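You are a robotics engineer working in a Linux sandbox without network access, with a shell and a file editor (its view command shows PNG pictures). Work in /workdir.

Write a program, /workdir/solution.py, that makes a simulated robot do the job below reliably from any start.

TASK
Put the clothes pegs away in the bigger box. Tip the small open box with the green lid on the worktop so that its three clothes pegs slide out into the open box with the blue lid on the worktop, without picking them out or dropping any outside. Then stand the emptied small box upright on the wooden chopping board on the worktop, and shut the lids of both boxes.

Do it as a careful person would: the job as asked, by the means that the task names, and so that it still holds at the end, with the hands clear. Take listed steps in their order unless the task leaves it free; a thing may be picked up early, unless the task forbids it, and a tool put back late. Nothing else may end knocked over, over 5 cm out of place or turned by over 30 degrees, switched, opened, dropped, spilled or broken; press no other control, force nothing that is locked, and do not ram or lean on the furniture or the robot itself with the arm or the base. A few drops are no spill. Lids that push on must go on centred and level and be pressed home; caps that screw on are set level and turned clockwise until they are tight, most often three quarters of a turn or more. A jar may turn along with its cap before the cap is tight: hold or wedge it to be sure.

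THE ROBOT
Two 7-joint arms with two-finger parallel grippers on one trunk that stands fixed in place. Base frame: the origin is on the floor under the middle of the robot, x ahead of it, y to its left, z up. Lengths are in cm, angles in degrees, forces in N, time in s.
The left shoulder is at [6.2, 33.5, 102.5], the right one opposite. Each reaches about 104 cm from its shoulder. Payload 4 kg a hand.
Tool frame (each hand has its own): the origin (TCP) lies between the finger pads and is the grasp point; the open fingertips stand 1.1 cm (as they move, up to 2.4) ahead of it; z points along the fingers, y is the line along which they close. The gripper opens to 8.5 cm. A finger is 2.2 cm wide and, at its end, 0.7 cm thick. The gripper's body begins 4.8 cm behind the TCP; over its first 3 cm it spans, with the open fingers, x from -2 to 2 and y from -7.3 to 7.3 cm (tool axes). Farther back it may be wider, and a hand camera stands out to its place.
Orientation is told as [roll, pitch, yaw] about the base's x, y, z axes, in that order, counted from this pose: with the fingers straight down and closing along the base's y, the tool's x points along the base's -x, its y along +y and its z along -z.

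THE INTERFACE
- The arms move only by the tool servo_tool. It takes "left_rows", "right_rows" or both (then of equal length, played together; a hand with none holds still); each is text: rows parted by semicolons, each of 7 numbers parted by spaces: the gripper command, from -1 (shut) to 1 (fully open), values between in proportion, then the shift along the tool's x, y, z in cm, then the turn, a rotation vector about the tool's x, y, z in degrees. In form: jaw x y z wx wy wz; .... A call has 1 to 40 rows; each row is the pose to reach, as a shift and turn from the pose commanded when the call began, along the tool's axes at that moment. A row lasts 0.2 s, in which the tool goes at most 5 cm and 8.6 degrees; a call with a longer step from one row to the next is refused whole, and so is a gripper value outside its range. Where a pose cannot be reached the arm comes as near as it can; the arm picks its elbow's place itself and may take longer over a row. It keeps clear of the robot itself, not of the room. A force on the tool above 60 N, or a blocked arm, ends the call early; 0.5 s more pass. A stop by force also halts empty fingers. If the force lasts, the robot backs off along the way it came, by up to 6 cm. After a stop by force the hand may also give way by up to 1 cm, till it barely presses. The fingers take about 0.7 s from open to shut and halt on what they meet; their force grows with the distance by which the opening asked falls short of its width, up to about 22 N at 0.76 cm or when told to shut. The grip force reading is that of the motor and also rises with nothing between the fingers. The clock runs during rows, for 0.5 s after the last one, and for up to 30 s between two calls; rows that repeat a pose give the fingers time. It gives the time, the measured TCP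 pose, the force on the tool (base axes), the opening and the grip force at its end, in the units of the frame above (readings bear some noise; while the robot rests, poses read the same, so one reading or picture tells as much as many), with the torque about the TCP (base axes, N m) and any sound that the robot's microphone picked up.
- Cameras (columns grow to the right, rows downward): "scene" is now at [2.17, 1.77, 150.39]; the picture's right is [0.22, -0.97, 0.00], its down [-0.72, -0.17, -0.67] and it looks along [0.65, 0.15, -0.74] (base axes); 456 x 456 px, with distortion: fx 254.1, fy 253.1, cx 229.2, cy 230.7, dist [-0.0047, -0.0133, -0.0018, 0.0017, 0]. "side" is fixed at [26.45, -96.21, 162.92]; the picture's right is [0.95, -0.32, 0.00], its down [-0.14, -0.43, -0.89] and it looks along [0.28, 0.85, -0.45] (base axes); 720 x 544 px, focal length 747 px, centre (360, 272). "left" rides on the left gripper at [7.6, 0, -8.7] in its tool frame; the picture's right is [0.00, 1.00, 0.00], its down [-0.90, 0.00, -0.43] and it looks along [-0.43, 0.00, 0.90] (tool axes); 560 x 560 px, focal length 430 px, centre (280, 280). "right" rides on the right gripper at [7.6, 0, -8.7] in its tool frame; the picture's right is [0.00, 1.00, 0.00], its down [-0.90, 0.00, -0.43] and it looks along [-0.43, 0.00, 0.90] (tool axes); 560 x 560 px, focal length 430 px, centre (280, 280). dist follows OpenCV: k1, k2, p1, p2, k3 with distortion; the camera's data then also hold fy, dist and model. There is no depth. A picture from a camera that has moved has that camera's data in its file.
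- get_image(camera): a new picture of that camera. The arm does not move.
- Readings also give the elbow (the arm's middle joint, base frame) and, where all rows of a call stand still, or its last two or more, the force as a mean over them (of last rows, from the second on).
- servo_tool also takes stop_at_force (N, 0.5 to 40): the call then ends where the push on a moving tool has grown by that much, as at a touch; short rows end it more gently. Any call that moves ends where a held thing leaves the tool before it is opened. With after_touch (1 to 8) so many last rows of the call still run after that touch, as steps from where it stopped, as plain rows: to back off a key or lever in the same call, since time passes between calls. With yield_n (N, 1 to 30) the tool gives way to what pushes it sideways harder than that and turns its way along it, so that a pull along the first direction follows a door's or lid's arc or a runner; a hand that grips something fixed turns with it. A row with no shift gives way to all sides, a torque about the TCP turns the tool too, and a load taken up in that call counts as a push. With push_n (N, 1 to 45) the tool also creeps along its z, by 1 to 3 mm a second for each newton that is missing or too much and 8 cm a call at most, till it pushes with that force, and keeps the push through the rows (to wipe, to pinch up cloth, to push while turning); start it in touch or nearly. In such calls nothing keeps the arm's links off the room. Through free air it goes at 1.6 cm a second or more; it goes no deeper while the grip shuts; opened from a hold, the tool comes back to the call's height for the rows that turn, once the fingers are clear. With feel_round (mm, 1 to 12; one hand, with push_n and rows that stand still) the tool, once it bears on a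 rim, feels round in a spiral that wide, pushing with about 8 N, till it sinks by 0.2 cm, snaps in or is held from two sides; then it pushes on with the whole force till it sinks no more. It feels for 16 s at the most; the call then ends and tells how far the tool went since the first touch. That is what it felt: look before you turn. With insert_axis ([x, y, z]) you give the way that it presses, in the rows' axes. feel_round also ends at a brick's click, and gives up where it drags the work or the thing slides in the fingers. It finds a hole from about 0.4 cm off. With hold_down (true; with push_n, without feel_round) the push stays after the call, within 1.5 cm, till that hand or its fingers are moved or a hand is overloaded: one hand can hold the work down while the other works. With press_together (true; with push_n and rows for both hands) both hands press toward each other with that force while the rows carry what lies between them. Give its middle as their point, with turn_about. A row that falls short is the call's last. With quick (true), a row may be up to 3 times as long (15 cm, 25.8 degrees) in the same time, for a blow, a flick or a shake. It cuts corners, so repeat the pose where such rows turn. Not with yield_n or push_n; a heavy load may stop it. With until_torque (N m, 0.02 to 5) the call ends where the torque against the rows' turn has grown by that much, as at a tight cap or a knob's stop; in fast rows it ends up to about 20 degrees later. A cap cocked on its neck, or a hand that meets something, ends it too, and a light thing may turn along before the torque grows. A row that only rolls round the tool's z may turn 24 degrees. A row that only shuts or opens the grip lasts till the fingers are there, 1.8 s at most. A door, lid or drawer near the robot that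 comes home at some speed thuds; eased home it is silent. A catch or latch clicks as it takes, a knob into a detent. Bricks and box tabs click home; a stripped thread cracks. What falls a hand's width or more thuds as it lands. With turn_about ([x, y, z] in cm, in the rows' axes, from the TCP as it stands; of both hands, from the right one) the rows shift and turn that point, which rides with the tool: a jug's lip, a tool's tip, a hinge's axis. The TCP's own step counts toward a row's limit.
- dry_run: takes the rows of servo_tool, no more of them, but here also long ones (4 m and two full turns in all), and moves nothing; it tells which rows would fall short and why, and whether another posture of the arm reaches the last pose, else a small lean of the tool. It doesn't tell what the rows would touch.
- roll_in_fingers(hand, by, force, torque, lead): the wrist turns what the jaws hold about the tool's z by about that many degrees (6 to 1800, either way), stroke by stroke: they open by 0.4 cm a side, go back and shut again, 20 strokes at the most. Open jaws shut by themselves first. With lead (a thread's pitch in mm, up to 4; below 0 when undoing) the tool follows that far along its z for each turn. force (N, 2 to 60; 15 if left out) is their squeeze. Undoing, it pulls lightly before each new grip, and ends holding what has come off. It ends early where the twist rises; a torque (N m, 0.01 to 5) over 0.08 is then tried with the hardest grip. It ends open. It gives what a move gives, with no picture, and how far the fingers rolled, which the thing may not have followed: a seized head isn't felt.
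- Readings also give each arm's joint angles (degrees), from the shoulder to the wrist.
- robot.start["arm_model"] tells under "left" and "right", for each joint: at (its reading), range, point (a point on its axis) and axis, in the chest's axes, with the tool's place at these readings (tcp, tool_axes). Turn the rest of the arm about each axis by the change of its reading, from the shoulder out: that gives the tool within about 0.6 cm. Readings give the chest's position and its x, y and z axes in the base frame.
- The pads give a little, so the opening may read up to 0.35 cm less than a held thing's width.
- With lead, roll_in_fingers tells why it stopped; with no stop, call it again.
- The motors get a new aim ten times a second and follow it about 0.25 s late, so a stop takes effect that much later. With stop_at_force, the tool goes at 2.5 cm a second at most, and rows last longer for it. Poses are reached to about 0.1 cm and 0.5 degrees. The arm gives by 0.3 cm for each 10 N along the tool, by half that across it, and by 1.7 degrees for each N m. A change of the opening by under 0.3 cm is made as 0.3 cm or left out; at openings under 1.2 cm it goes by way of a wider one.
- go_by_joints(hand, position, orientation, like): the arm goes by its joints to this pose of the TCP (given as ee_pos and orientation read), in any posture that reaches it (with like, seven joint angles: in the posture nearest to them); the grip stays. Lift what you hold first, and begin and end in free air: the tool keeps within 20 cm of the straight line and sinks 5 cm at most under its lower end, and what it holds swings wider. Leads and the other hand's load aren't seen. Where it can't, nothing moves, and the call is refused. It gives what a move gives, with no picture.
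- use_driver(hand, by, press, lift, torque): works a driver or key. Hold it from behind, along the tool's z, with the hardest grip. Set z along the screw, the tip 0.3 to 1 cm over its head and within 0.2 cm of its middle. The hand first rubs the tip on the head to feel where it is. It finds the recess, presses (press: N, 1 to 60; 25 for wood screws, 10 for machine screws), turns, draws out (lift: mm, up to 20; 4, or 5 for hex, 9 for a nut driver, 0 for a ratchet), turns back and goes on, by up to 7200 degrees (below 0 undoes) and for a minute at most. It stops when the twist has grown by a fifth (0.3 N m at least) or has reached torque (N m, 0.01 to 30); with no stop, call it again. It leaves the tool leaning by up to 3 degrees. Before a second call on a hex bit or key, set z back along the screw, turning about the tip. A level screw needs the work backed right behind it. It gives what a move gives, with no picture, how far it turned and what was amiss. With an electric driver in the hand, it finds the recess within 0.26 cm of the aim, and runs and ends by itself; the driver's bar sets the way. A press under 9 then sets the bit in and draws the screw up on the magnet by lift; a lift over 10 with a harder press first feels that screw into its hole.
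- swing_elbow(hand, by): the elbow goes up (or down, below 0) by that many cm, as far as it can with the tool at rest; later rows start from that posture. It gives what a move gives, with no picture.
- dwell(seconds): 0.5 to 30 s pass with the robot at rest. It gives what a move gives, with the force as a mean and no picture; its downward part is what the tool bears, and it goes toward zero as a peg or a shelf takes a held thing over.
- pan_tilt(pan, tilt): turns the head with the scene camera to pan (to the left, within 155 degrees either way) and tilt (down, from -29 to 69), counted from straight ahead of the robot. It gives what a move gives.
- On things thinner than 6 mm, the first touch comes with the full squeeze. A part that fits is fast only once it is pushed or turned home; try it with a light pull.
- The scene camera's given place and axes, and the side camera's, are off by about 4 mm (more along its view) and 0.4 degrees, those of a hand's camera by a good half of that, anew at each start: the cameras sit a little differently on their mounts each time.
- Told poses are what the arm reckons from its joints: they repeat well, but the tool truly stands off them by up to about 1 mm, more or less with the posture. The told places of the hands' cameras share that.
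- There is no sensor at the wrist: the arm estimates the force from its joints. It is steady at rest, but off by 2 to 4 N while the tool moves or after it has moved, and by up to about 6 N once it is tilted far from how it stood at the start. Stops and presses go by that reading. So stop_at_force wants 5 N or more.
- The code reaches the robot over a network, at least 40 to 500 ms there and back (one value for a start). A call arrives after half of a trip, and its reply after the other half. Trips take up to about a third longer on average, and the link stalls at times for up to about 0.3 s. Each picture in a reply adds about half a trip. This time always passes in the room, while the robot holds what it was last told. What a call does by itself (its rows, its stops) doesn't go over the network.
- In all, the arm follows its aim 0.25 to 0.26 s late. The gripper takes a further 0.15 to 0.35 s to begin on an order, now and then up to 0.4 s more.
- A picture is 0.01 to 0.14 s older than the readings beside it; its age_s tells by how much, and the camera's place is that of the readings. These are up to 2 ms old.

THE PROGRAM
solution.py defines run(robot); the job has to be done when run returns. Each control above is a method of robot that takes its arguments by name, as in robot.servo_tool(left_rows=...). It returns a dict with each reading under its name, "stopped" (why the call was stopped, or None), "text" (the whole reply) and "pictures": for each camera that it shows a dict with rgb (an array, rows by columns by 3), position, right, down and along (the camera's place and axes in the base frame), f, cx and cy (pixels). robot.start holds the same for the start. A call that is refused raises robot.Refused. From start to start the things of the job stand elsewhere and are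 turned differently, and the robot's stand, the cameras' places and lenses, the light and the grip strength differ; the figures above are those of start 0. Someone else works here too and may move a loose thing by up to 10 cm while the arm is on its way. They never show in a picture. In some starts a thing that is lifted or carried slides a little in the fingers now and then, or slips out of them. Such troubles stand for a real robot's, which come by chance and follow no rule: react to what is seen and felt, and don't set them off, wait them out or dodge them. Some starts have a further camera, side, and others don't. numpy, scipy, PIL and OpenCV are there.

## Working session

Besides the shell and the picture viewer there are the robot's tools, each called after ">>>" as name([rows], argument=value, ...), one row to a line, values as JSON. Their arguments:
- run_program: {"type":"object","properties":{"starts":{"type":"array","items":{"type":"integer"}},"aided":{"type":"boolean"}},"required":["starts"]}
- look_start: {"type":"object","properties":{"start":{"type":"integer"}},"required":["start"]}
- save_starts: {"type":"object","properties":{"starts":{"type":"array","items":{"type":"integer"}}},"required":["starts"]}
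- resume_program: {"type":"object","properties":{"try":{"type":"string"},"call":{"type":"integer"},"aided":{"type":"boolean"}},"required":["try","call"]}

Start 0 reads:
time: 0.0
left_ee_pos: [35.25, 13.07, 124.13]
left_orientation: [0.0, -0.1, -0.1]
left_ft_force: [0.0, 0.0, 0.0]
left_ft_torque: [0.0, 0.0, 0.0]
left_width: 8.5
left_grip_force: 0.0
left_joint angles: [26.4, 8.4, -9.9, 61.4, 1.6, 110.3, 144.4]
left_elbow: [11.69, 30.8, 144.09]
right_ee_pos: [35.13, -13.4, 124.07]
right_orientation: [0.0, 0.0, 0.0]
right_ft_force: [0.0, 0.0, 0.0]
right_ft_torque: [0.0, 0.0, 0.0]
right_width: 8.5
right_grip_force: 0.0
right_joint angles: [30.3, 7.8, -4.3, 62.0, 0.6, 110.2, 145.7]
right_elbow: [11.2, -30.61, 144.2]
chest position: [-0.0, -0.0, 102.49]
chest axes: [[1.0, 0.0, 0.0], [0.0, 1.0, 0.0], [0.0, 0.0, 1.0]]
head pan, tilt: [12.9, 47.9]
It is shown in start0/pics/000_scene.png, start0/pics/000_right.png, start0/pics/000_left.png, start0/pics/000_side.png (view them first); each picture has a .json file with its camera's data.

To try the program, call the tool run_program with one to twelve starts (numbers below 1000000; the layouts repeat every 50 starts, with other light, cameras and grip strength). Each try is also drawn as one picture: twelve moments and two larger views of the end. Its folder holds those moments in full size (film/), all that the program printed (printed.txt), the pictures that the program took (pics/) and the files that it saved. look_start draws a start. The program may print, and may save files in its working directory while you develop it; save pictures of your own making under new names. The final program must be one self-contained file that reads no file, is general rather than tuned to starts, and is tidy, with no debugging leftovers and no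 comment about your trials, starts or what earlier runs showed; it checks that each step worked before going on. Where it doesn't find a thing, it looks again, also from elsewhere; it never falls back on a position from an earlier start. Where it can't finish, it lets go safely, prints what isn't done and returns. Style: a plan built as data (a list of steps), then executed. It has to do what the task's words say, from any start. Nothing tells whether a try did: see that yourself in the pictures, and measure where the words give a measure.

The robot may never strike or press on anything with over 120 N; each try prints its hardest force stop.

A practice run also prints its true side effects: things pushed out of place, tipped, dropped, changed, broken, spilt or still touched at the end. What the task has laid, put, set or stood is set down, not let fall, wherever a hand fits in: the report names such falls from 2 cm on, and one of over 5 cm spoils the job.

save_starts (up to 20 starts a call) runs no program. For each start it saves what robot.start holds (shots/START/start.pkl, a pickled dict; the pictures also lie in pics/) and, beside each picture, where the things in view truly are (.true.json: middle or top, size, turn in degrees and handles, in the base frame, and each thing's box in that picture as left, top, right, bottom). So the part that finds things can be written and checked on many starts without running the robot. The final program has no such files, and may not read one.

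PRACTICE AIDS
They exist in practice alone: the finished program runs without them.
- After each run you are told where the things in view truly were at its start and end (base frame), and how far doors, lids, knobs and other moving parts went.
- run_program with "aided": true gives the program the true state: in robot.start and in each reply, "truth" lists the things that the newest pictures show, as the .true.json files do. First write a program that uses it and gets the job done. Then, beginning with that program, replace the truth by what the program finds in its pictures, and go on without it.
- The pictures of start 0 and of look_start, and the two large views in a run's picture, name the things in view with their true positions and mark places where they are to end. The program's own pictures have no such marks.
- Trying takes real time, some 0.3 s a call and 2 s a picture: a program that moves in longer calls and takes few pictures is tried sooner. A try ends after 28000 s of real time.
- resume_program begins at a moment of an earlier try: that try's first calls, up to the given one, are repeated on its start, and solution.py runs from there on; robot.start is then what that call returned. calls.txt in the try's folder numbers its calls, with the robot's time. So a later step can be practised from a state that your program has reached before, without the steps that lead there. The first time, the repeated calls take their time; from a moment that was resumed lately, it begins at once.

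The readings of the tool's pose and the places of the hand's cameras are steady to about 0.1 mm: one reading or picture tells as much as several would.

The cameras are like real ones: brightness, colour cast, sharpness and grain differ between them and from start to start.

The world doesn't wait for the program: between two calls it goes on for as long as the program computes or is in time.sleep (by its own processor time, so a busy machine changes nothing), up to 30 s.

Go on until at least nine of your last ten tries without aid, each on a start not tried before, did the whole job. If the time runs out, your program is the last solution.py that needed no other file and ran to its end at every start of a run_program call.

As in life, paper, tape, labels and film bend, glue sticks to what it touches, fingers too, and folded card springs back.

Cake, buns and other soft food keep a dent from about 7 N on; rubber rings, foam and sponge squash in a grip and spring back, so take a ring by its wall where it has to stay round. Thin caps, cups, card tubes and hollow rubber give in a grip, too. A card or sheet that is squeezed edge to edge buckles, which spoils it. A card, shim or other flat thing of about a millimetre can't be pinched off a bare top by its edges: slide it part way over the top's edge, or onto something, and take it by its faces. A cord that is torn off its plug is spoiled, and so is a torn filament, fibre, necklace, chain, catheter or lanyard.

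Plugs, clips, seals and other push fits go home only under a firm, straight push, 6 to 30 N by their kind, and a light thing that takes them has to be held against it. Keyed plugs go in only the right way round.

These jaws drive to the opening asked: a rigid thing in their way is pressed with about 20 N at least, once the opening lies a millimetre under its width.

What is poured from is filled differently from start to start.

```bash
cd /workdir && ls -laR . | head -50 && cat start0/pics/*.json && nproc && free -g && python3 -c "import sys, numpy, scipy, cv2; print(sys.version, numpy.__version__, scipy.__version__, cv2.__version__)"
```

```text
.:
total 16
drwxr-xr-x  4 agent agent 4096 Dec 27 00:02 .
drwxr-xr-x 22 root  root  4096 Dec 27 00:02 ..
drwxr-xr-x  2 agent agent 4096 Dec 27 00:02 pics
drwxr-xr-x  3 agent agent 4096 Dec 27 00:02 start0

./pics:
total 8
drwxr-xr-x 2 agent agent 4096 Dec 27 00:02 .
drwxr-xr-x 4 agent agent 4096 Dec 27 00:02 ..

./start0:
total 12
drwxr-xr-x 3 agent agent 4096 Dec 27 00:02 .
drwxr-xr-x 4 agent agent 4096 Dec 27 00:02 ..
drwxr-xr-x 2 agent agent 4096 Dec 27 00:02 pics

./start0/pics:
total 1584
drwxr-xr-x 2 agent agent   4096 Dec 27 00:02 .
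drwxr-xr-x 3 agent agent   4096 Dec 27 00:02 ..
-rw-r--r-- 1 agent agent    194 Jan  1  1970 000_left.json
-rw-r--r-- 1 agent agent 346195 Jan  1  1970 000_left.png
-rw-r--r-- 1 agent agent    194 Jan  1  1970 000_right.json
-rw-r--r-- 1 agent agent 338711 Jan  1  1970 000_right.png
-rw-r--r-- 1 agent agent    274 Jan  1  1970 000_scene.json
-rw-r--r-- 1 agent agent 283792 Jan  1  1970 000_scene.png
-rw-r--r-- 1 agent agent    196 Jan  1  1970 000_side.json
-rw-r--r-- 1 agent agent 620853 Jan  1  1970 000_side.png
{"position": [27.72, 13.04, 132.8], "right": [0.0018, 1.0, -0.0002], "down": [0.9026, -0.0016, 0.4305], "along": [0.4305, -0.0009, -0.9026], "f": 430.5, "cx": 280.0, "cy": 280.0, "age_s": 0.051}{"position": [27.56, -13.43, 132.83], "right": [0.0001, 1.0, -0.001], "down": [0.9034, 0.0004, 0.4289], "along": [0.4289, -0.0009, -0.9034], "f": 430.5, "cx": 280.0, "cy": 280.0, "age_s": 0.053}{"position": [2.17, 1.77, 150.39], "right": [0.2226, -0.9749, 0.0], "down": [-0.7231, -0.1651, -0.6708], "along": [0.6539, 0.1493, -0.7417], "f": 254.1, "cx": 229.2, "cy": 230.7, "fy": 253.1, "dist": [-0.0047, -0.0133, -0.0018, 0.0017, 0], "model": "radial", "age_s": 0.031}{"position": [26.45, -96.21, 162.92], "right": [0.949, -0.3154, 0.0], "down": [-0.1422, -0.4278, -0.8926], "along": [0.2816, 0.8471, -0.4508], "f": 747.3, "cx": 360.0, "cy": 272.0, "age_s": 0.074}2
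               total        used        free      shared  buff/cache   available
Mem:               3           0           3           0           0           3
Swap:              0           0           0
3.13.15 (main, Aug  5 2026, 12:25:43) [GCC 15.3.0] 2.3.5 1.16.1 4.12.0
```

View /workdir/start0/pics/000_scene.png

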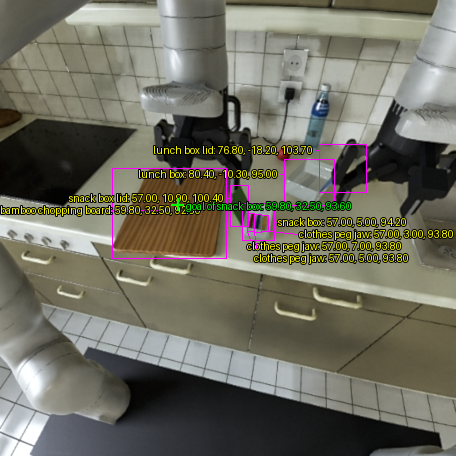

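View /workdir/start0/pics/000_right.png

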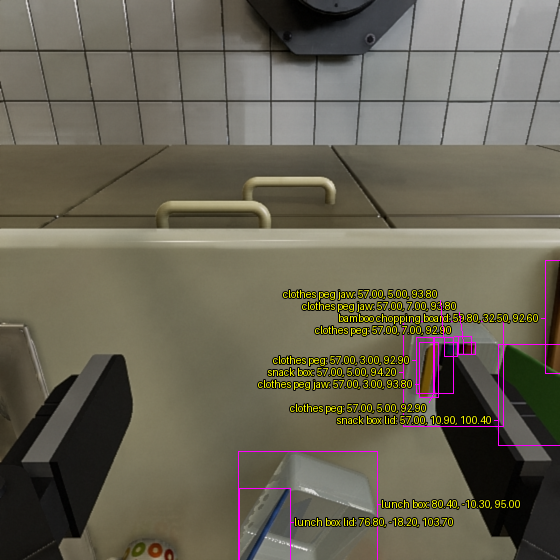

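View /workdir/start0/pics/000_left.png

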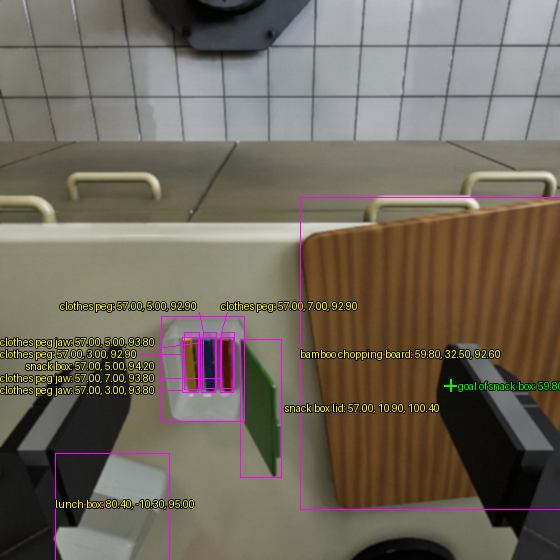

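View /workdir/start0/pics/000_side.png

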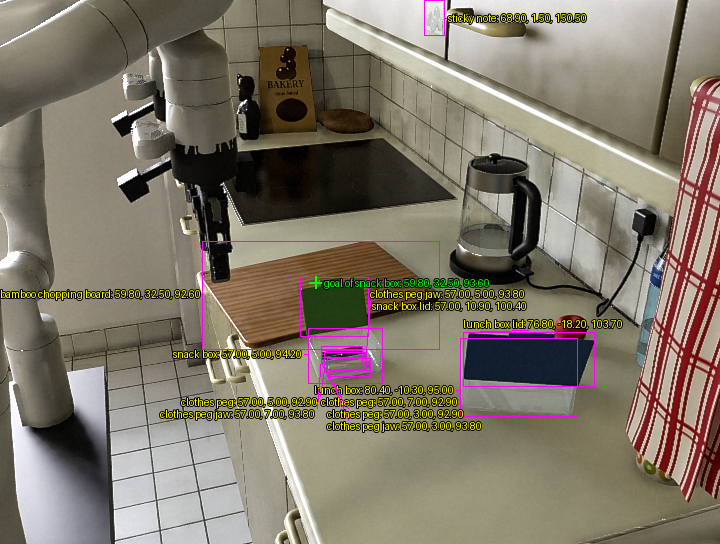

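>>> save_starts(starts=[0,1,2,3,4,5,6,7,8,9,10,11,12,13,14,15,16,17,18,19])

```text
shots/0: start.pkl, pics/000_scene.true.json, pics/000_right.true.json, pics/000_left.true.json, pics/000_side.true.json
shots/1: start.pkl, pics/000_scene.true.json, pics/000_right.true.json, pics/000_left.true.json, pics/000_side.true.json
shots/2: start.pkl, pics/000_scene.true.json, pics/000_right.true.json, pics/000_left.true.json, pics/000_side.true.json
shots/3: start.pkl, pics/000_scene.true.json, pics/000_right.true.json, pics/000_left.true.json, pics/000_side.true.json
shots/4: start.pkl, pics/000_scene.true.json, pics/000_right.true.json, pics/000_left.true.json, pics/000_side.true.json
shots/5: start.pkl, pics/000_scene.true.json, pics/000_right.true.json, pics/000_left.true.json, pics/000_side.true.json
shots/6: start.pkl, pics/000_scene.true.json, pics/000_right.true.json, pics/000_left.true.json, pics/000_side.true.json
shots/7: start.pkl, pics/000_scene.true.json, pics/000_right.true.json, pics/000_left.true.json, pics/000_side.true.json
shots/8: start.pkl, pics/000_scene.true.json, pics/000_right.true.json, pics/000_left.true.json, pics/000_side.true.json
shots/9: start.pkl, pics/000_scene.true.json, pics/000_right.true.json, pics/000_left.true.json, pics/000_side.true.json
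shots/10: start.pkl, pics/000_scene.true.json, pics/000_right.true.json, pics/000_left.true.json, pics/000_side.true.json
shots/11: start.pkl, pics/000_scene.true.json, pics/000_right.true.json, pics/000_left.true.json, pics/000_side.true.json
shots/12: start.pkl, pics/000_scene.true.json, pics/000_right.true.json, pics/000_left.true.json, pics/000_side.true.json
shots/13: start.pkl, pics/000_scene.true.json, pics/000_right.true.json, pics/000_left.true.json, pics/000_side.true.json
shots/14: start.pkl, pics/000_scene.true.json, pics/000_right.true.json, pics/000_left.true.json, pics/000_side.true.json
shots/15: start.pkl, pics/000_scene.true.json, pics/000_right.true.json, pics/000_left.true.json, pics/000_side.true.json
shots/16: start.pkl, pics/000_scene.true.json, pics/000_right.true.json, pics/000_left.true.json, pics/000_side.true.json
shots/17: start.pkl, pics/000_scene.true.json, pics/000_right.true.json, pics/000_left.true.json, pics/000_side.true.json
shots/18: start.pkl, pics/000_scene.true.json, pics/000_right.true.json, pics/000_left.true.json, pics/000_side.true.json
shots/19: start.pkl, pics/000_scene.true.json, pics/000_right.true.json, pics/000_left.true.json, pics/000_side.true.json
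```

```bash
cd /workdir && ls shots/0 shots/0/pics shots/1/pics && cat shots/0/pics/000_scene.true.json && echo && cat shots/0/pics/000_side.true.json && python3 -c "
import pickle
d=pickle.load(open('shots/0/start.pkl','rb'))
for k,v in d.items():
    if k=='pictures':
        for c,p in v.items():
            print(c,{kk:(vv if kk!='rgb' else vv.shape) for kk,vv in p.items()})
    else: print(k,':',v)
"
```

```text
shots/0:
pics
start.pkl

shots/0/pics:
000_left.json
000_left.png
000_left.true.json
000_right.json
000_right.png
000_right.true.json
000_scene.json
000_scene.png
000_scene.true.json
000_side.json
000_side.png
000_side.true.json

shots/1/pics:
000_left.json
000_left.png
000_left.true.json
000_right.json
000_right.png
000_right.true.json
000_scene.json
000_scene.png
000_scene.true.json
000_side.json
000_side.png
000_side.true.json
{"time_s": 0.0, "things": [{"name": "snack box", "centre": [57.0, 5.0, 94.2], "size": [11.0, 8.0, 4.5], "yaw": 0.0, "tilt": 0, "foot_top_z": [92.0, 96.5], "box": [242, 203, 274, 240]}, {"name": "lunch box", "centre": [80.4, -10.3, 95.0], "size": [17.0, 12.0, 6.0], "yaw": 156.0, "tilt": 0, "foot_top_z": [92.0, 98.0], "box": [284, 159, 334, 205]}, {"name": "clothes peg", "centre": [57.0, 7.0, 92.9], "size": [7.2, 1.0, 1.1], "yaw": 0.0, "tilt": 0, "foot_top_z": [92.4, 93.5]}, {"name": "clothes peg", "centre": [57.0, 5.0, 92.9], "size": [7.2, 1.0, 1.1], "yaw": 0.0, "tilt": 0, "foot_top_z": [92.4, 93.5]}, {"name": "clothes peg", "centre": [57.0, 3.0, 92.9], "size": [7.2, 1.0, 1.1], "yaw": 0.0, "tilt": 0, "foot_top_z": [92.4, 93.5]}, {"name": "bamboo chopping board", "centre": [59.8, 32.5, 92.6], "size": [40.0, 30.0, 1.3], "yaw": -171.0, "tilt": 0, "foot_top_z": [92.0, 93.3], "box": [112, 168, 226, 258]}, {"name": "snack box lid", "centre":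 [57.0, 10.9, 100.4], "handles": [[57.0, 12.6, 104.3]], "moves": "turns", "axis": [-1.0, 0.0, 0.0], "pivot": [57.0, 9.0, 96.7], "now": 115.0, "shut_open": [0.0, 115.0], "box": [230, 185, 248, 226]}, {"name": "lunch box lid", "centre": [76.8, -18.2, 103.7], "handles": [[75.7, -20.6, 109.4]], "moves": "turns", "axis": [0.91, -0.41, 0.0], "pivot": [77.9, -15.8, 98.2], "now": 115.0, "shut_open": [0.0, 115.0], "box": [319, 144, 366, 192]}, {"name": "clothes peg jaw", "centre": [57.0, 7.0, 93.8], "handles": [[54.1, 7.0, 94.0]], "moves": "turns", "axis": [0.0, -1.0, 0.0], "pivot": [57.0, 7.0, 93.5], "now": -0.0, "shut_open": [0.0, 13.0], "box": [247, 213, 254, 231]}, {"name": "clothes peg jaw", "centre": [57.0, 5.0, 93.8], "handles": [[54.1, 5.0, 94.0]], "moves": "turns", "axis": [0.0, -1.0, 0.0], "pivot": [57.0, 5.0, 93.5], "now": -0.0, "shut_open": [0.0, 13.0], "box": [254, 214, 261, 232]}, {"name": "clothes peg jaw", "centre": [57.0, 3.0, 93.8], "handles": [[54.1, 3.0, 94.0]], "moves": "turns", "axis": [0.0, -1.0, 0.0], "pivot": [57.0, 3.0, 93.5], "now": -0.0, "shut_open": [0.0, 13.0], "box": [261, 215, 268, 231]}, {"name": "sticky note", "centre": [68.9, 1.5, 150.5], "size": [6.0, 8.5, 0.0], "yaw": -90.0, "tilt": 90, "foot_top_z": [146.2, 154.8]}]}
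{"time_s": 0.0, "things": [{"name": "snack box", "centre": [57.0, 5.0, 94.2], "size": [11.0, 8.0, 4.5], "yaw": 0.0, "tilt": 0, "foot_top_z": [92.0, 96.5], "box": [308, 328, 382, 383]}, {"name": "lunch box", "centre": [80.4, -10.3, 95.0], "size": [17.0, 12.0, 6.0], "yaw": 156.0, "tilt": 0, "foot_top_z": [92.0, 98.0], "box": [460, 338, 577, 416]}, {"name": "clothes peg", "centre": [57.0, 7.0, 92.9], "size": [7.2, 1.0, 1.1], "yaw": 0.0, "tilt": 0, "foot_top_z": [92.4, 93.5], "box": [321, 350, 362, 363]}, {"name": "clothes peg", "centre": [57.0, 5.0, 92.9], "size": [7.2, 1.0, 1.1], "yaw": 0.0, "tilt": 0, "foot_top_z": [92.4, 93.5], "box": [324, 357, 366, 369]}, {"name": "clothes peg", "centre": [57.0, 3.0, 92.9], "size": [7.2, 1.0, 1.1], "yaw": 0.0, "tilt": 0, "foot_top_z": [92.4, 93.5], "box": [327, 363, 370, 376]}, {"name": "bamboo chopping board", "centre": [59.8, 32.5, 92.6], "size": [40.0, 30.0, 1.3], "yaw": -171.0, "tilt": 0, "foot_top_z": [92.0, 93.3], "box": [202, 241, 439, 349]}, {"name": "snack box lid", "centre": [57.0, 10.9, 100.4], "handles": [[57.0, 12.6, 104.3]], "moves": "turns", "axis": [-1.0, 0.0, 0.0], "pivot": [57.0, 9.0, 96.7], "now": 115.0, "shut_open": [0.0, 115.0], "box": [300, 277, 368, 336]}, {"name": "lunch box lid", "centre": [76.8, -18.2, 103.7], "handles": [[75.7, -20.6, 109.4]], "moves": "turns", "axis": [0.91, -0.41, 0.0], "pivot": [77.9, -15.8, 98.2], "now": 115.0, "shut_open": [0.0, 115.0], "box": [463, 332, 594, 386]}, {"name": "clothes peg jaw", "centre": [57.0, 7.0, 93.8], "handles": [[54.1, 7.0, 94.0]], "moves": "turns", "axis": [0.0, -1.0, 0.0], "pivot": [57.0, 7.0, 93.5], "now": -0.0, "shut_open": [0.0, 13.0], "box": [321, 346, 362, 357]}, {"name": "clothes peg jaw", "centre": [57.0, 5.0, 93.8], "handles": [[54.1, 5.0, 94.0]], "moves":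 "turns", "axis": [0.0, -1.0, 0.0], "pivot": [57.0, 5.0, 93.5], "now": -0.0, "shut_open": [0.0, 13.0], "box": [324, 352, 366, 363]}, {"name": "clothes peg jaw", "centre": [57.0, 3.0, 93.8], "handles": [[54.1, 3.0, 94.0]], "moves": "turns", "axis": [0.0, -1.0, 0.0], "pivot": [57.0, 3.0, 93.5], "now": -0.0, "shut_open": [0.0, 13.0], "box": [327, 358, 370, 370]}, {"name": "sticky note", "centre": [68.9, 1.5, 150.5], "size": [6.0, 8.5, 0.0], "yaw": -90.0, "tilt": 90, "foot_top_z": [146.2, 154.8], "box": [424, 0, 444, 35]}]}stopped : None
text : time: 0.0
left_ee_pos: [35.25, 13.07, 124.13]
left_orientation: [0.0, -0.1, -0.1]
left_ft_force: [0.0, 0.0, 0.0]
left_ft_torque: [0.0, 0.0, 0.0]
left_width: 8.5
left_grip_force: 0.0
left_joint angles: [26.4, 8.4, -9.9, 61.4, 1.6, 110.3, 144.4]
left_elbow: [11.69, 30.8, 144.09]
right_ee_pos: [35.13, -13.4, 124.07]
right_orientation: [0.0, 0.0, 0.0]
right_ft_force: [0.0, 0.0, 0.0]
right_ft_torque: [0.0, 0.0, 0.0]
right_width: 8.5
right_grip_force: 0.0
right_joint angles: [30.3, 7.8, -4.3, 62.0, 0.6, 110.2, 145.7]
right_elbow: [11.2, -30.61, 144.2]
chest position: [-0.0, -0.0, 102.49]
chest axes: [[1.0, 0.0, 0.0], [0.0, 1.0, 0.0], [0.0, 0.0, 1.0]]
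head pan, tilt: [12.9, 47.9]
time : 0.0
left_ee_pos : [35.25, 13.07, 124.13]
left_orientation : [0.0, -0.1, -0.1]
left_ft_force : [0.0, 0.0, 0.0]
left_ft_torque : [0.0, 0.0, 0.0]
left_width : 8.5
left_grip_force : 0.0
left_joint angles : [26.4, 8.4, -9.9, 61.4, 1.6, 110.3, 144.4]
left_elbow : [11.69, 30.8, 144.09]
right_ee_pos : [35.13, -13.4, 124.07]
right_orientation : [0.0, 0.0, 0.0]
right_ft_force : [0.0, 0.0, 0.0]
right_ft_torque : [0.0, 0.0, 0.0]
right_width : 8.5
right_grip_force : 0.0
right_joint angles : [30.3, 7.8, -4.3, 62.0, 0.6, 110.2, 145.7]
right_elbow : [11.2, -30.61, 144.2]
chest position : [-0.0, -0.0, 102.49]
chest axes : [[1.0, 0.0, 0.0], [0.0, 1.0, 0.0], [0.0, 0.0, 1.0]]
head pan, tilt : [12.9, 47.9]
scene {'position': array([  2.17,   1.77, 150.39]), 'right': array([ 0.2226, -0.9749,  0.    ]), 'down': array([-0.7231, -0.1651, -0.6708]), 'along': array([ 0.6539,  0.1493, -0.7417]), 'f': 254.1, 'cx': 229.2, 'cy': 230.7, 'fy': 253.1, 'dist': array([-0.0047, -0.0133, -0.0018,  0.0017,  0.    ]), 'model': 'radial', 'age_s': 0.031, 'rgb': (456, 456, 3)}
right {'position': array([ 27.56, -13.43, 132.83]), 'right': array([ 1.e-04,  1.e+00, -1.e-03]), 'down': array([9.034e-01, 4.000e-04, 4.289e-01]), 'along': array([ 4.289e-01, -9.000e-04, -9.034e-01]), 'f': 430.5, 'cx': 280.0, 'cy': 280.0, 'age_s': 0.053, 'rgb': (560, 560, 3)}
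left {'position': array([ 27.72,  13.04, 132.8 ]), 'right': array([ 1.8e-03,  1.0e+00, -2.0e-04]), 'down': array([ 0.9026, -0.0016,  0.4305]), 'along': array([ 4.305e-01, -9.000e-04, -9.026e-01]), 'f': 430.5, 'cx': 280.0, 'cy': 280.0, 'age_s': 0.051, 'rgb': (560, 560, 3)}
side {'position': array([ 26.45, -96.21, 162.92]), 'right': array([ 0.949 , -0.3154,  0.    ]), 'down': array([-0.1422, -0.4278, -0.8926]), 'along': array([ 0.2816,  0.8471, -0.4508]), 'f': 747.3, 'cx': 360.0, 'cy': 272.0, 'age_s': 0.074, 'rgb': (544, 720, 3)}
arm_model : {'left': {'at': [26.42, 8.45, -9.95, 61.35, 1.64, 110.28, 144.43], 'range': [[-175.0, 175.0], [-126.0, 126.0], [-175.0, 175.0], [2.0, 145.0], [-175.0, 175.0], [-117.0, 117.0], [-175.0, 175.0]], 'point': [[6.0, 33.0, -12.84], [6.24, 33.48, 0.0], [9.29, 32.68, 20.81], [11.68, 30.79, 41.64], [27.17, 18.86, 48.89], [35.23, 13.05, 52.57], [35.24, 13.05, 35.82]], 'axis': [[0.0, 0.0, -1.0], [0.445, 0.8955, 0.0], [0.1315, -0.0654, 0.9892], [0.5913, 0.8061, -0.0254], [0.7613, -0.5476, 0.3472], [0.5834, 0.8122, 0.0015], [0.0014, 0.0008, -1.0]], 'slides': [False, False, False, False, False, False, False], 'tcp': [35.26, 13.06, 21.62], 'tool_axes': [[-1.0, 0.0022, -0.0014], [0.0022, 1.0, 0.0008], [0.0014, 0.0008, -1.0]]}, 'right': {'at': [30.28, 7.82, -4.31, 61.99, 0.62, 110.23, 145.66], 'range': [[-175.0, 175.0], [-126.0, 126.0], [-175.0, 175.0], [2.0, 145.0], [-175.0, 175.0], [-117.0, 117.0], [-175.0, 175.0]], 'point': [[6.0, -33.0, -12.84], [6.27, -33.46, 0.0], [9.07, -32.57, 20.84], [11.18, -30.6, 41.69], [26.97, -19.05, 48.9], [35.17, -13.42, 52.56], [35.15, -13.41, 35.81]], 'axis': [[0.0, 0.0, 1.0], [-0.5042, 0.8636, 0.0], [-0.1176, -0.0686, -0.9907], [-0.567, 0.8236, 0.0102], [-0.775, -0.5292, -0.3455], [-0.564, 0.8258, 0.0002], [0.0004, 0.0001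, 1.0]], 'slides': [False, False, False, False, False, False, False], 'tcp': [35.15, -13.41, 21.61], 'tool_axes': [[-1.0, 0.0002, 0.0004], [0.0002, 1.0, -0.0001], [-0.0004, -0.0001, -1.0]]}}
```

```bash
cd /workdir && cat > tab.py <<'E'
import json,glob,pickle,sys,os
import numpy as np
def truth(s):
    T={}
    for f in sorted(glob.glob(f'shots/{s}/pics/*.true.json')):
        for t in json.load(open(f))['things']:
            T.setdefault((t['name'],tuple(t['centre'])),t)
    return list(T.values())
if __name__=='__main__':
  for s in sorted(int(x) for x in os.listdir('shots')):
    d=pickle.load(open(f'shots/{s}/start.pkl','rb'))
    print('==',s,list(d['pictures']),d['left_ee_pos'],d['right_ee_pos'],d['chest position'],d['head pan, tilt'])
    for t in truth(s):
        if 'jaw' in t['name']: continue
        if 'lid' in t['name']: print('    ',t['name'],t['centre'],t['handles'],t['axis'],t['pivot'],t['now'])
        else: print('    ',t['name'],t['centre'],t.get('size'),t.get('yaw'),t.get('tilt'),t.get('foot_top_z'))
E
python3 tab.py
```

```text
== 0 ['scene', 'right', 'left', 'side'] [35.25, 13.07, 124.13] [35.13, -13.4, 124.07] [-0.0, -0.0, 102.49] [12.9, 47.9]
     snack box [57.0, 5.0, 94.2] [11.0, 8.0, 4.5] 0.0 0 [92.0, 96.5]
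     lunch box [80.4, -10.3, 95.0] [17.0, 12.0, 6.0] 156.0 0 [92.0, 98.0]
     clothes peg [57.0, 7.0, 92.9] [7.2, 1.0, 1.1] 0.0 0 [92.4, 93.5]
     clothes peg [57.0, 5.0, 92.9] [7.2, 1.0, 1.1] 0.0 0 [92.4, 93.5]
     clothes peg [57.0, 3.0, 92.9] [7.2, 1.0, 1.1] 0.0 0 [92.4, 93.5]
     bamboo chopping board [59.8, 32.5, 92.6] [40.0, 30.0, 1.3] -171.0 0 [92.0, 93.3]
     snack box lid [57.0, 10.9, 100.4] [[57.0, 12.6, 104.3]] [-1.0, 0.0, 0.0] [57.0, 9.0, 96.7] 115.0
     lunch box lid [76.8, -18.2, 103.7] [[75.7, -20.6, 109.4]] [0.91, -0.41, 0.0] [77.9, -15.8, 98.2] 115.0
     sticky note [68.9, 1.5, 150.5] [6.0, 8.5, 0.0] -90.0 90 [146.2, 154.8]
== 1 ['scene', 'right', 'left', 'side'] [34.23, 15.45, 124.15] [34.75, -14.42, 127.04] [0.01, 0.0, 102.47] [14.2, 47.1]
     snack box [47.0, 5.0, 94.2] [11.0, 8.0, 4.5] 0.0 0 [92.0, 96.5]
     lunch box [50.5, -18.3, 95.0] [17.0, 12.0, 6.0] 166.0 0 [92.0, 98.0]
     clothes peg [47.0, 7.0, 92.9] [7.2, 1.0, 1.1] 0.0 0 [92.4, 93.5]
     clothes peg [47.0, 5.0, 92.9] [7.2, 1.0, 1.1] 0.0 0 [92.4, 93.5]
     clothes peg [47.0, 3.0, 92.9] [7.2, 1.0, 1.1] 0.0 0 [92.4, 93.5]
     bamboo chopping board [50.3, 44.0, 92.6] [40.0, 30.0, 1.3] -109.0 0 [92.0, 93.3]
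     snack box lid [47.0, 10.9, 100.4] [[47.0, 12.6, 104.3]] [-1.0, 0.0, 0.0] [47.0, 9.0, 96.7] 115.0
     lunch box lid [48.3, -26.7, 103.7] [[47.7, -29.3, 109.4]] [0.97, -0.25, 0.0] [49.0, -24.1, 98.2] 115.0
     sticky note [59.0, 1.5, 150.5] [6.0, 8.5, 0.0] -90.0 90 [146.2, 154.8]
== 2 ['scene', 'right', 'left', 'side'] [36.41, 9.11, 124.16] [30.93, -21.52, 127.13] [-0.01, 0.0, 102.49] [9.6, 42.9]
     snack box [47.0, -5.0, 94.2] [11.0, 8.0, 4.5] 0.0 0 [92.0, 96.5]
     lunch box [71.6, -24.7, 95.0] [17.0, 12.0, 6.0] -168.0 0 [92.0, 98.0]
     clothes peg [47.0, -3.0, 92.9] [7.2, 1.0, 1.1] 0.0 0 [92.4, 93.5]
     clothes peg [47.0, -5.0, 92.9] [7.2, 1.0, 1.1] 0.0 0 [92.4, 93.5]
     clothes peg [47.0, -7.0, 92.9] [7.2, 1.0, 1.1] 0.0 0 [92.4, 93.5]
     bamboo chopping board [51.1, 42.7, 92.6] [40.0, 30.0, 1.3] 1.0 0 [92.0, 93.3]
     snack box lid [47.0, 0.9, 100.4] [[47.0, 2.6, 104.3]] [-1.0, 0.0, 0.0] [47.0, -1.0, 96.7] 115.0
     lunch box lid [73.4, -33.2, 103.7] [[74.0, -35.8, 109.4]] [0.98, 0.21, 0.0] [72.9, -30.6, 98.2] 115.0
     sticky note [59.0, -8.5, 150.5] [6.0, 8.5, 0.0] -90.0 90 [146.2, 154.8]
== 3 ['scene', 'right', 'left', 'side'] [33.86, 16.35, 124.05] [33.4, -17.29, 124.11] [-0.01, -0.01, 102.47] [19.2, 45.6]
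     snack box [47.0, 0.0, 94.2] [11.0, 8.0, 4.5] 0.0 0 [92.0, 96.5]
     lunch box [67.7, -16.0, 95.0] [17.0, 12.0, 6.0] 56.0 0 [92.0, 98.0]
     clothes peg [47.0, 2.0, 92.9] [7.2, 1.0, 1.1] 0.0 0 [92.4, 93.5]
     clothes peg [47.0, 0.0, 92.9] [7.2, 1.0, 1.1] 0.0 0 [92.4, 93.5]
     clothes peg [47.0, -2.0, 92.9] [7.2, 1.0, 1.1] 0.0 0 [92.4, 93.5]
     bamboo chopping board [43.7, 40.7, 92.6] [40.0, 30.0, 1.3] -90.0 0 [92.0, 93.3]
     snack box lid [47.0, 5.9, 100.4] [[47.0, 7.6, 104.3]] [-1.0, 0.0, 0.0] [47.0, 4.0, 96.7] 115.0
     lunch box lid [60.5, -11.2, 103.7] [[58.3, -9.7, 109.4]] [-0.55, -0.83, 0.0] [62.7, -12.7, 98.2] 115.0
     sticky note [58.9, -3.5, 150.5] [6.0, 8.5, 0.0] -90.0 90 [146.2, 154.8]
== 4 ['scene', 'right', 'left', 'side'] [35.99, 10.84, 124.1] [34.03, -16.01, 126.24] [-0.01, 0.01, 102.47] [19.6, 49.3]
     snack box [52.0, 0.0, 94.2] [11.0, 8.0, 4.5] 0.0 0 [92.0, 96.5]
     lunch box [68.2, -17.7, 95.0] [17.0, 12.0, 6.0] 59.0 0 [92.0, 98.0]
     clothes peg [52.0, 2.0, 92.9] [7.2, 1.0, 1.1] 0.0 0 [92.4, 93.5]
     clothes peg [52.0, 0.0, 92.9] [7.2, 1.0, 1.1] 0.0 0 [92.4, 93.5]
     clothes peg [52.0, -2.0, 92.9] [7.2, 1.0, 1.1] 0.0 0 [92.4, 93.5]
     bamboo chopping board [55.2, 43.5, 92.6] [40.0, 30.0, 1.3] -27.0 0 [92.0, 93.3]
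     snack box lid [52.0, 5.9, 100.4] [[52.0, 7.6, 104.3]] [-1.0, 0.0, 0.0] [52.0, 4.0, 96.7] 115.0
     lunch box lid [60.8, -13.2, 103.7] [[58.5, -11.8, 109.4]] [-0.52, -0.85, 0.0] [63.1, -14.6, 98.2] 115.0
     sticky note [63.9, -3.5, 150.5] [6.0, 8.5, 0.0] -90.0 90 [146.2, 154.8]
== 5 ['scene', 'right', 'left', 'side'] [37.22, 5.65, 124.1] [33.17, -17.69, 126.54] [-0.01, -0.0, 102.47] [0.6, 53.1]
     snack box [52.0, -5.0, 94.2] [11.0, 8.0, 4.5] 0.0 0 [92.0, 96.5]
     lunch box [43.9, -23.1, 95.0] [17.0, 12.0, 6.0] 67.0 0 [92.0, 98.0]
     clothes peg [52.0, -3.0, 92.9] [7.2, 1.0, 1.1] 0.0 0 [92.4, 93.5]
     clothes peg [52.0, -5.0, 92.9] [7.2, 1.0, 1.1] 0.0 0 [92.4, 93.5]
     clothes peg [52.0, -7.0, 92.9] [7.2, 1.0, 1.1] 0.0 0 [92.4, 93.5]
     bamboo chopping board [57.2, 25.7, 92.6] [40.0, 30.0, 1.3] 6.0 0 [92.0, 93.3]
     snack box lid [52.0, 0.9, 100.4] [[52.0, 2.6, 104.3]] [-1.0, 0.0, 0.0] [52.0, -1.0, 96.7] 115.0
     lunch box lid [35.9, -19.7, 103.7] [[33.5, -18.7, 109.4]] [-0.39, -0.92, 0.0] [38.4, -20.7, 98.2] 115.0
     sticky note [64.0, -8.5, 150.5] [6.0, 8.5, 0.0] -90.0 90 [146.2, 154.8]
== 6 ['scene', 'right', 'left', 'side'] [36.44, 9.3, 124.1] [34.18, -15.77, 124.09] [-0.01, -0.01, 102.48] [14.1, 52.7]
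     snack box [52.0, 0.0, 94.2] [11.0, 8.0, 4.5] 0.0 0 [92.0, 96.5]
     lunch box [77.6, -18.8, 95.0] [17.0, 12.0, 6.0] 149.0 0 [92.0, 98.0]
     clothes peg [52.0, 2.0, 92.9] [7.2, 1.0, 1.1] 0.0 0 [92.4, 93.5]
     clothes peg [52.0, 0.0, 92.9] [7.2, 1.0, 1.1] 0.0 0 [92.4, 93.5]
     clothes peg [52.0, -2.0, 92.9] [7.2, 1.0, 1.1] 0.0 0 [92.4, 93.5]
     bamboo chopping board [54.3, 39.8, 92.6] [40.0, 30.0, 1.3] -120.0 0 [92.0, 93.3]
     snack box lid [52.0, 5.9, 100.4] [[52.0, 7.6, 104.3]] [-1.0, 0.0, 0.0] [52.0, 4.0, 96.7] 115.0
     lunch box lid [73.1, -26.2, 103.7] [[71.7, -28.5, 109.4]] [0.85, -0.52, 0.0] [74.5, -23.9, 98.2] 115.0
== 7 ['scene', 'right', 'left', 'side'] [35.83, 11.57, 124.13] [31.78, -20.19, 124.13] [0.02, 0.0, 102.47] [8.9, 50.1]
     snack box [52.0, -5.0, 94.2] [11.0, 8.0, 4.5] 0.0 0 [92.0, 96.5]
     lunch box [72.2, -21.8, 95.0] [17.0, 12.0, 6.0] 155.0 0 [92.0, 98.0]
     clothes peg [52.0, -3.0, 92.9] [7.2, 1.0, 1.1] 0.0 0 [92.4, 93.5]
     clothes peg [52.0, -5.0, 92.9] [7.2, 1.0, 1.1] 0.0 0 [92.4, 93.5]
     clothes peg [52.0, -7.0, 92.9] [7.2, 1.0, 1.1] 0.0 0 [92.4, 93.5]
     bamboo chopping board [59.4, 42.5, 92.6] [40.0, 30.0, 1.3] -7.0 0 [92.0, 93.3]
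     snack box lid [52.0, 0.9, 100.4] [[52.0, 2.6, 104.3]] [-1.0, 0.0, 0.0] [52.0, -1.0, 96.7] 115.0
     lunch box lid [68.5, -29.7, 103.7] [[67.4, -32.1, 109.4]] [0.91, -0.42, 0.0] [69.7, -27.2, 98.2] 115.0
== 8 ['scene', 'right', 'left', 'side'] [36.72, 8.25, 124.09] [31.69, -20.26, 126.94] [-0.02, -0.01, 102.48] [3.3, 48.0]
     snack box [52.0, 0.0, 94.2] [11.0, 8.0, 4.5] 0.0 0 [92.0, 96.5]
     lunch box [59.4, -31.1, 95.0] [17.0, 12.0, 6.0] 146.0 0 [92.0, 98.0]
     clothes peg [52.0, 2.0, 92.9] [7.2, 1.0, 1.1] 0.0 0 [92.4, 93.5]
     clothes peg [52.0, 0.0, 92.9] [7.2, 1.0, 1.1] 0.0 0 [92.4, 93.5]
     clothes peg [52.0, -2.0, 92.9] [7.2, 1.0, 1.1] 0.0 0 [92.4, 93.5]
     bamboo chopping board [54.9, 37.9, 92.6] [40.0, 30.0, 1.3] 161.0 0 [92.0, 93.3]
     snack box lid [52.0, 5.9, 100.4] [[52.0, 7.6, 104.3]] [-1.0, 0.0, 0.0] [52.0, 4.0, 96.7] 115.0
     lunch box lid [54.5, -38.3, 103.7] [[53.0, -40.5, 109.4]] [0.83, -0.56, 0.0] [56.0, -36.1, 98.2] 115.0
     sticky note [63.9, -3.5, 150.5] [6.0, 8.5, 0.0] -90.0 90 [146.2, 154.8]
== 9 ['scene', 'right', 'left', 'side'] [35.04, 13.68, 124.13] [33.86, -16.3, 124.11] [-0.01, 0.01, 102.48] [13.2, 45.3]
     snack box [52.0, 5.0, 94.2] [11.0, 8.0, 4.5] 0.0 0 [92.0, 96.5]
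     lunch box [66.1, -17.5, 95.0] [17.0, 12.0, 6.0] -11.0 0 [92.0, 98.0]
     clothes peg [52.0, 7.0, 92.9] [7.2, 1.0, 1.1] 0.0 0 [92.4, 93.5]
     clothes peg [52.0, 5.0, 92.9] [7.2, 1.0, 1.1] 0.0 0 [92.4, 93.5]
     clothes peg [52.0, 3.0, 92.9] [7.2, 1.0, 1.1] 0.0 0 [92.4, 93.5]
     bamboo chopping board [58.7, 34.2, 92.6] [40.0, 30.0, 1.3] -169.0 0 [92.0, 93.3]
     snack box lid [52.0, 10.9, 100.4] [[52.0, 12.6, 104.3]] [-1.0, 0.0, 0.0] [52.0, 9.0, 96.7] 115.0
     lunch box lid [67.8, -9.0, 103.7] [[68.3, -6.4, 109.4]] [-0.98, 0.19, 0.0] [67.3, -11.6, 98.2] 115.0
     sticky note [63.9, 1.5, 150.5] [6.0, 8.5, 0.0] -90.0 90 [146.2, 154.8]
== 10 ['scene', 'right', 'left', 'side'] [37.24, 5.7, 124.05] [30.6, -21.85, 124.11] [0.0, 0.0, 102.46] [3.2, 51.5]
     snack box [47.0, 0.0, 94.2] [11.0, 8.0, 4.5] 0.0 0 [92.0, 96.5]
     lunch box [45.8, -26.3, 95.0] [17.0, 12.0, 6.0] 131.0 0 [92.0, 98.0]
     clothes peg [47.0, 2.0, 92.9] [7.2, 1.0, 1.1] 0.0 0 [92.4, 93.5]
     clothes peg [47.0, 0.0, 92.9] [7.2, 1.0, 1.1] 0.0 0 [92.4, 93.5]
     clothes peg [47.0, -2.0, 92.9] [7.2, 1.0, 1.1] 0.0 0 [92.4, 93.5]
     bamboo chopping board [54.6, 37.0, 92.6] [40.0, 30.0, 1.3] -105.0 0 [92.0, 93.3]
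     snack box lid [47.0, 5.9, 100.4] [[47.0, 7.6, 104.3]] [-1.0, 0.0, 0.0] [47.0, 4.0, 96.7] 115.0
     lunch box lid [39.2, -32.0, 103.7] [[37.3, -33.8, 109.4]] [0.66, -0.75, 0.0] [41.3, -30.3, 98.2] 115.0
     sticky note [58.9, -3.5, 150.5] [6.0, 8.5, 0.0] -90.0 90 [146.2, 154.8]
== 11 ['scene', 'right', 'left', 'side'] [36.77, 7.94, 124.08] [33.5, -17.02, 124.14] [-0.0, 0.0, 102.48] [11.8, 43.0]
     snack box [47.0, 0.0, 94.2] [11.0, 8.0, 4.5] 0.0 0 [92.0, 96.5]
     lunch box [70.4, -20.9, 95.0] [17.0, 12.0, 6.0] -170.0 0 [92.0, 98.0]
     clothes peg [47.0, 2.0, 92.9] [7.2, 1.0, 1.1] 0.0 0 [92.4, 93.5]
     clothes peg [47.0, 0.0, 92.9] [7.2, 1.0, 1.1] 0.0 0 [92.4, 93.5]
     clothes peg [47.0, -2.0, 92.9] [7.2, 1.0, 1.1] 0.0 0 [92.4, 93.5]
     bamboo chopping board [46.8, 31.0, 92.6] [40.0, 30.0, 1.3] -97.0 0 [92.0, 93.3]
     snack box lid [47.0, 5.9, 100.4] [[47.0, 7.6, 104.3]] [-1.0, 0.0, 0.0] [47.0, 4.0, 96.7] 115.0
     lunch box lid [71.9, -29.5, 103.7] [[72.4, -32.1, 109.4]] [0.98, 0.17, 0.0] [71.4, -26.8, 98.2] 115.0
     sticky note [58.9, -3.5, 150.5] [6.0, 8.5, 0.0] -90.0 90 [146.2, 154.8]
== 12 ['scene', 'right', 'left', 'side'] [36.17, 10.31, 124.17] [32.77, -18.51, 124.13] [-0.03, -0.01, 102.48] [9.9, 51.2]
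     snack box [47.0, 0.0, 94.2] [11.0, 8.0, 4.5] 0.0 0 [92.0, 96.5]
     lunch box [46.6, -34.0, 95.0] [17.0, 12.0, 6.0] -30.0 0 [92.0, 98.0]
     clothes peg [47.0, 2.0, 92.9] [7.2, 1.0, 1.1] 0.0 0 [92.4, 93.5]
     clothes peg [47.0, 0.0, 92.9] [7.2, 1.0, 1.1] 0.0 0 [92.4, 93.5]
     clothes peg [47.0, -2.0, 92.9] [7.2, 1.0, 1.1] 0.0 0 [92.4, 93.5]
     bamboo chopping board [48.9, 44.5, 92.6] [40.0, 30.0, 1.3] -5.0 0 [92.0, 93.3]
     snack box lid [47.0, 5.9, 100.4] [[47.0, 7.6, 104.3]] [-1.0, 0.0, 0.0] [47.0, 4.0, 96.7] 115.0
     lunch box lid [51.0, -26.5, 103.7] [[52.3, -24.2, 109.4]] [-0.86, 0.51, 0.0] [49.6, -28.8, 98.2] 115.0
     sticky note [58.9, -3.5, 150.5] [6.0, 8.5, 0.0] -90.0 90 [146.2, 154.8]
== 13 ['scene', 'right', 'left', 'side'] [33.84, 16.43, 124.08] [34.4, -15.14, 124.13] [0.0, 0.01, 102.47] [15.6, 39.6]
     snack box [52.0, 0.0, 94.2] [11.0, 8.0, 4.5] 0.0 0 [92.0, 96.5]
     lunch box [75.7, -16.8, 95.0] [17.0, 12.0, 6.0] -121.0 0 [92.0, 98.0]
     clothes peg [52.0, 2.0, 92.9] [7.2, 1.0, 1.1] 0.0 0 [92.4, 93.5]
     clothes peg [52.0, 0.0, 92.9] [7.2, 1.0, 1.1] 0.0 0 [92.4, 93.5]
     clothes peg [52.0, -2.0, 92.9] [7.2, 1.0, 1.1] 0.0 0 [92.4, 93.5]
     bamboo chopping board [57.5, 42.3, 92.6] [40.0, 30.0, 1.3] -13.0 0 [92.0, 93.3]
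     snack box lid [52.0, 5.9, 100.4] [[52.0, 7.6, 104.3]] [-1.0, 0.0, 0.0] [52.0, 4.0, 96.7] 115.0
     lunch box lid [83.1, -21.3, 103.7] [[85.4, -22.7, 109.4]] [0.52, 0.85, 0.0] [80.8, -19.9, 98.2] 115.0
     sticky note [63.9, -3.5, 150.5] [6.0, 8.5, 0.0] -90.0 90 [146.2, 154.8]
== 14 ['scene', 'right', 'left', 'side'] [36.09, 10.6, 124.05] [33.68, -16.74, 124.11] [-0.01, -0.0, 102.47] [2.9, 50.5]
     snack box [57.0, 5.0, 94.2] [11.0, 8.0, 4.5] 0.0 0 [92.0, 96.5]
     lunch box [56.0, -33.3, 95.1] [17.0, 12.0, 6.0] -155.0 1 [92.0, 98.3]
     clothes peg [57.0, 7.0, 92.9] [7.2, 1.0, 1.1] 0.0 0 [92.4, 93.5]
     clothes peg [57.0, 5.0, 92.9] [7.2, 1.0, 1.1] 0.0 0 [92.4, 93.5]
     clothes peg [57.0, 3.0, 92.9] [7.2, 1.0, 1.1] 0.0 0 [92.4, 93.5]
     bamboo chopping board [62.6, 47.5, 92.6] [40.0, 30.0, 1.3] 87.0 0 [92.0, 93.3]
     snack box lid [57.0, 10.9, 100.4] [[57.0, 12.6, 104.3]] [-1.0, 0.0, 0.0] [57.0, 9.0, 96.7] 115.0
     lunch box lid [59.7, -41.1, 103.8] [[60.9, -43.5, 109.5]] [0.91, 0.42, -0.01] [58.5, -38.7, 98.3] 115.0
     sticky note [68.9, 1.5, 150.5] [6.0, 8.5, 0.0] -90.0 90 [146.2, 154.8]
== 15 ['scene', 'right', 'left', 'side'] [37.14, 6.03, 124.12] [30.97, -21.39, 124.06] [0.0, 0.01, 102.46] [14.1, 49.3]
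     snack box [47.0, -5.0, 94.2] [11.0, 8.0, 4.5] 0.0 0 [92.0, 96.5]
     lunch box [76.3, -24.1, 95.0] [17.0, 12.0, 6.0] -33.0 0 [92.0, 98.0]
     clothes peg [47.0, -3.0, 92.9] [7.2, 1.0, 1.1] 0.0 0 [92.4, 93.5]
     clothes peg [47.0, -5.0, 92.9] [7.2, 1.0, 1.1] 0.0 0 [92.4, 93.5]
     clothes peg [47.0, -7.0, 92.9] [7.2, 1.0, 1.1] 0.0 0 [92.4, 93.5]
     bamboo chopping board [51.1, 32.4, 92.6] [40.0, 30.0, 1.3] -146.0 0 [92.0, 93.3]
     snack box lid [47.0, 0.9, 100.4] [[47.0, 2.6, 104.3]] [-1.0, 0.0, 0.0] [47.0, -1.0, 96.7] 115.0
     lunch box lid [81.0, -16.8, 103.7] [[82.5, -14.6, 109.4]] [-0.84, 0.54, 0.0] [79.6, -19.1, 98.2] 115.0
     sticky note [58.9, -8.5, 150.5] [6.0, 8.5, 0.0] -90.0 90 [146.2, 154.8]
== 16 ['scene', 'right', 'left', 'side'] [36.39, 9.63, 124.08] [33.79, -16.59, 124.16] [0.02, -0.0, 102.48] [10.9, 48.2]
     snack box [57.0, 0.0, 94.2] [11.0, 8.0, 4.5] 0.0 0 [92.0, 96.5]
     lunch box [54.0, -17.2, 95.0] [17.0, 12.0, 6.0] 13.0 0 [92.0, 98.0]
     clothes peg [57.0, 2.0, 92.9] [7.2, 1.0, 1.1] 0.0 0 [92.4, 93.5]
     clothes peg [57.0, 0.0, 92.9] [7.2, 1.0, 1.1] 0.0 0 [92.4, 93.5]
     clothes peg [57.0, -2.0, 92.9] [7.2, 1.0, 1.1] 0.0 0 [92.4, 93.5]
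     bamboo chopping board [62.8, 27.9, 92.6] [40.0, 30.0, 1.3] 89.0 0 [92.0, 93.3]
     snack box lid [57.0, 5.9, 100.4] [[57.0, 7.6, 104.3]] [-1.0, 0.0, 0.0] [57.0, 4.0, 96.7] 115.0
     lunch box lid [52.0, -8.7, 103.7] [[51.4, -6.2, 109.4]] [-0.97, -0.23, 0.0] [52.6, -11.4, 98.2] 115.0
     sticky note [68.9, -3.5, 150.5] [6.0, 8.5, 0.0] -90.0 90 [146.2, 154.8]
== 17 ['scene', 'right', 'left', 'side'] [35.54, 12.19, 124.13] [32.33, -19.24, 124.11] [0.03, -0.01, 102.49] [1.5, 53.1]
     snack box [47.0, 5.0, 94.2] [11.0, 8.0, 4.5] 0.0 0 [92.0, 96.5]
     lunch box [39.5, -32.7, 95.2] [17.0, 12.0, 6.0] 106.0 1 [92.0, 98.3]
     clothes peg [47.0, 7.0, 92.9] [7.2, 1.0, 1.1] 0.0 0 [92.4, 93.5]
     clothes peg [47.0, 5.0, 92.9] [7.2, 1.0, 1.1] 0.0 0 [92.4, 93.5]
     clothes peg [47.0, 3.0, 92.9] [7.2, 1.0, 1.1] 0.0 0 [92.4, 93.5]
     bamboo chopping board [51.6, 46.8, 92.6] [40.0, 30.0, 1.3] 170.0 0 [92.0, 93.3]
     snack box lid [47.0, 10.9, 100.4] [[47.0, 12.6, 104.3]] [-1.0, 0.0, 0.0] [47.0, 9.0, 96.7] 115.0
     lunch box lid [31.0, -35.1, 103.7] [[28.3, -35.8, 109.3]] [0.27, -0.96, 0.01] [33.7, -34.4, 98.2] 115.0
     sticky note [59.0, 1.5, 150.5] [6.0, 8.5, 0.0] -90.0 90 [146.2, 154.8]
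== 18 ['scene', 'right', 'left', 'side'] [32.29, 19.4, 124.11] [36.65, -8.32, 124.0] [-0.0, -0.01, 102.48] [24.1, 45.4]
     snack box [47.0, 5.0, 94.2] [11.0, 8.0, 4.5] 0.0 0 [92.0, 96.5]
     lunch box [69.5, -4.7, 95.0] [17.0, 12.0, 6.0] 41.0 0 [92.0, 98.0]
     clothes peg [47.0, 7.0, 92.9] [7.2, 1.0, 1.1] 0.0 0 [92.4, 93.5]
     clothes peg [47.0, 5.0, 92.9] [7.2, 1.0, 1.1] 0.0 0 [92.4, 93.5]
     clothes peg [47.0, 3.0, 92.9] [7.2, 1.0, 1.1] 0.0 0 [92.4, 93.5]
     bamboo chopping board [51.9, 44.3, 92.6] [40.0, 30.0, 1.3] 65.0 0 [92.0, 93.3]
     snack box lid [47.0, 10.9, 100.4] [[47.0, 12.6, 104.3]] [-1.0, 0.0, 0.0] [47.0, 9.0, 96.7] 115.0
     lunch box lid [63.8, 1.9, 103.7] [[62.1, 3.8, 109.4]] [-0.75, -0.66, 0.0] [65.6, -0.2, 98.2] 115.0
     sticky note [58.9, 1.5, 150.5] [6.0, 8.5, 0.0] -90.0 90 [146.2, 154.8]
== 19 ['scene', 'right', 'left', 'side'] [36.01, 10.78, 124.06] [35.09, -13.52, 124.1] [-0.0, 0.0, 102.48] [14.6, 45.4]
     snack box [52.0, 0.0, 94.2] [11.0, 8.0, 4.5] 0.0 0 [92.0, 96.5]
     lunch box [53.8, -12.0, 95.0] [17.0, 12.0, 6.0] 178.0 0 [92.0, 98.0]
     clothes peg [52.0, 2.0, 92.9] [7.2, 1.0, 1.1] 0.0 0 [92.4, 93.5]
     clothes peg [52.0, 0.0, 92.9] [7.2, 1.0, 1.1] 0.0 0 [92.4, 93.5]
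     clothes peg [52.0, -2.0, 92.9] [7.2, 1.0, 1.1] 0.0 0 [92.4, 93.5]
     bamboo chopping board [57.0, 42.8, 92.6] [40.0, 30.0, 1.3] -13.0 0 [92.0, 93.3]
     snack box lid [52.0, 5.9, 100.4] [[52.0, 7.6, 104.3]] [-1.0, 0.0, 0.0] [52.0, 4.0, 96.7] 115.0
     lunch box lid [53.5, -20.7, 103.7] [[53.4, -23.3, 109.4]] [1.0, -0.04, 0.0] [53.6, -18.0, 98.2] 115.0
     sticky note [63.9, -3.5, 150.5] [6.0, 8.5, 0.0] -90.0 90 [146.2, 154.8]
```

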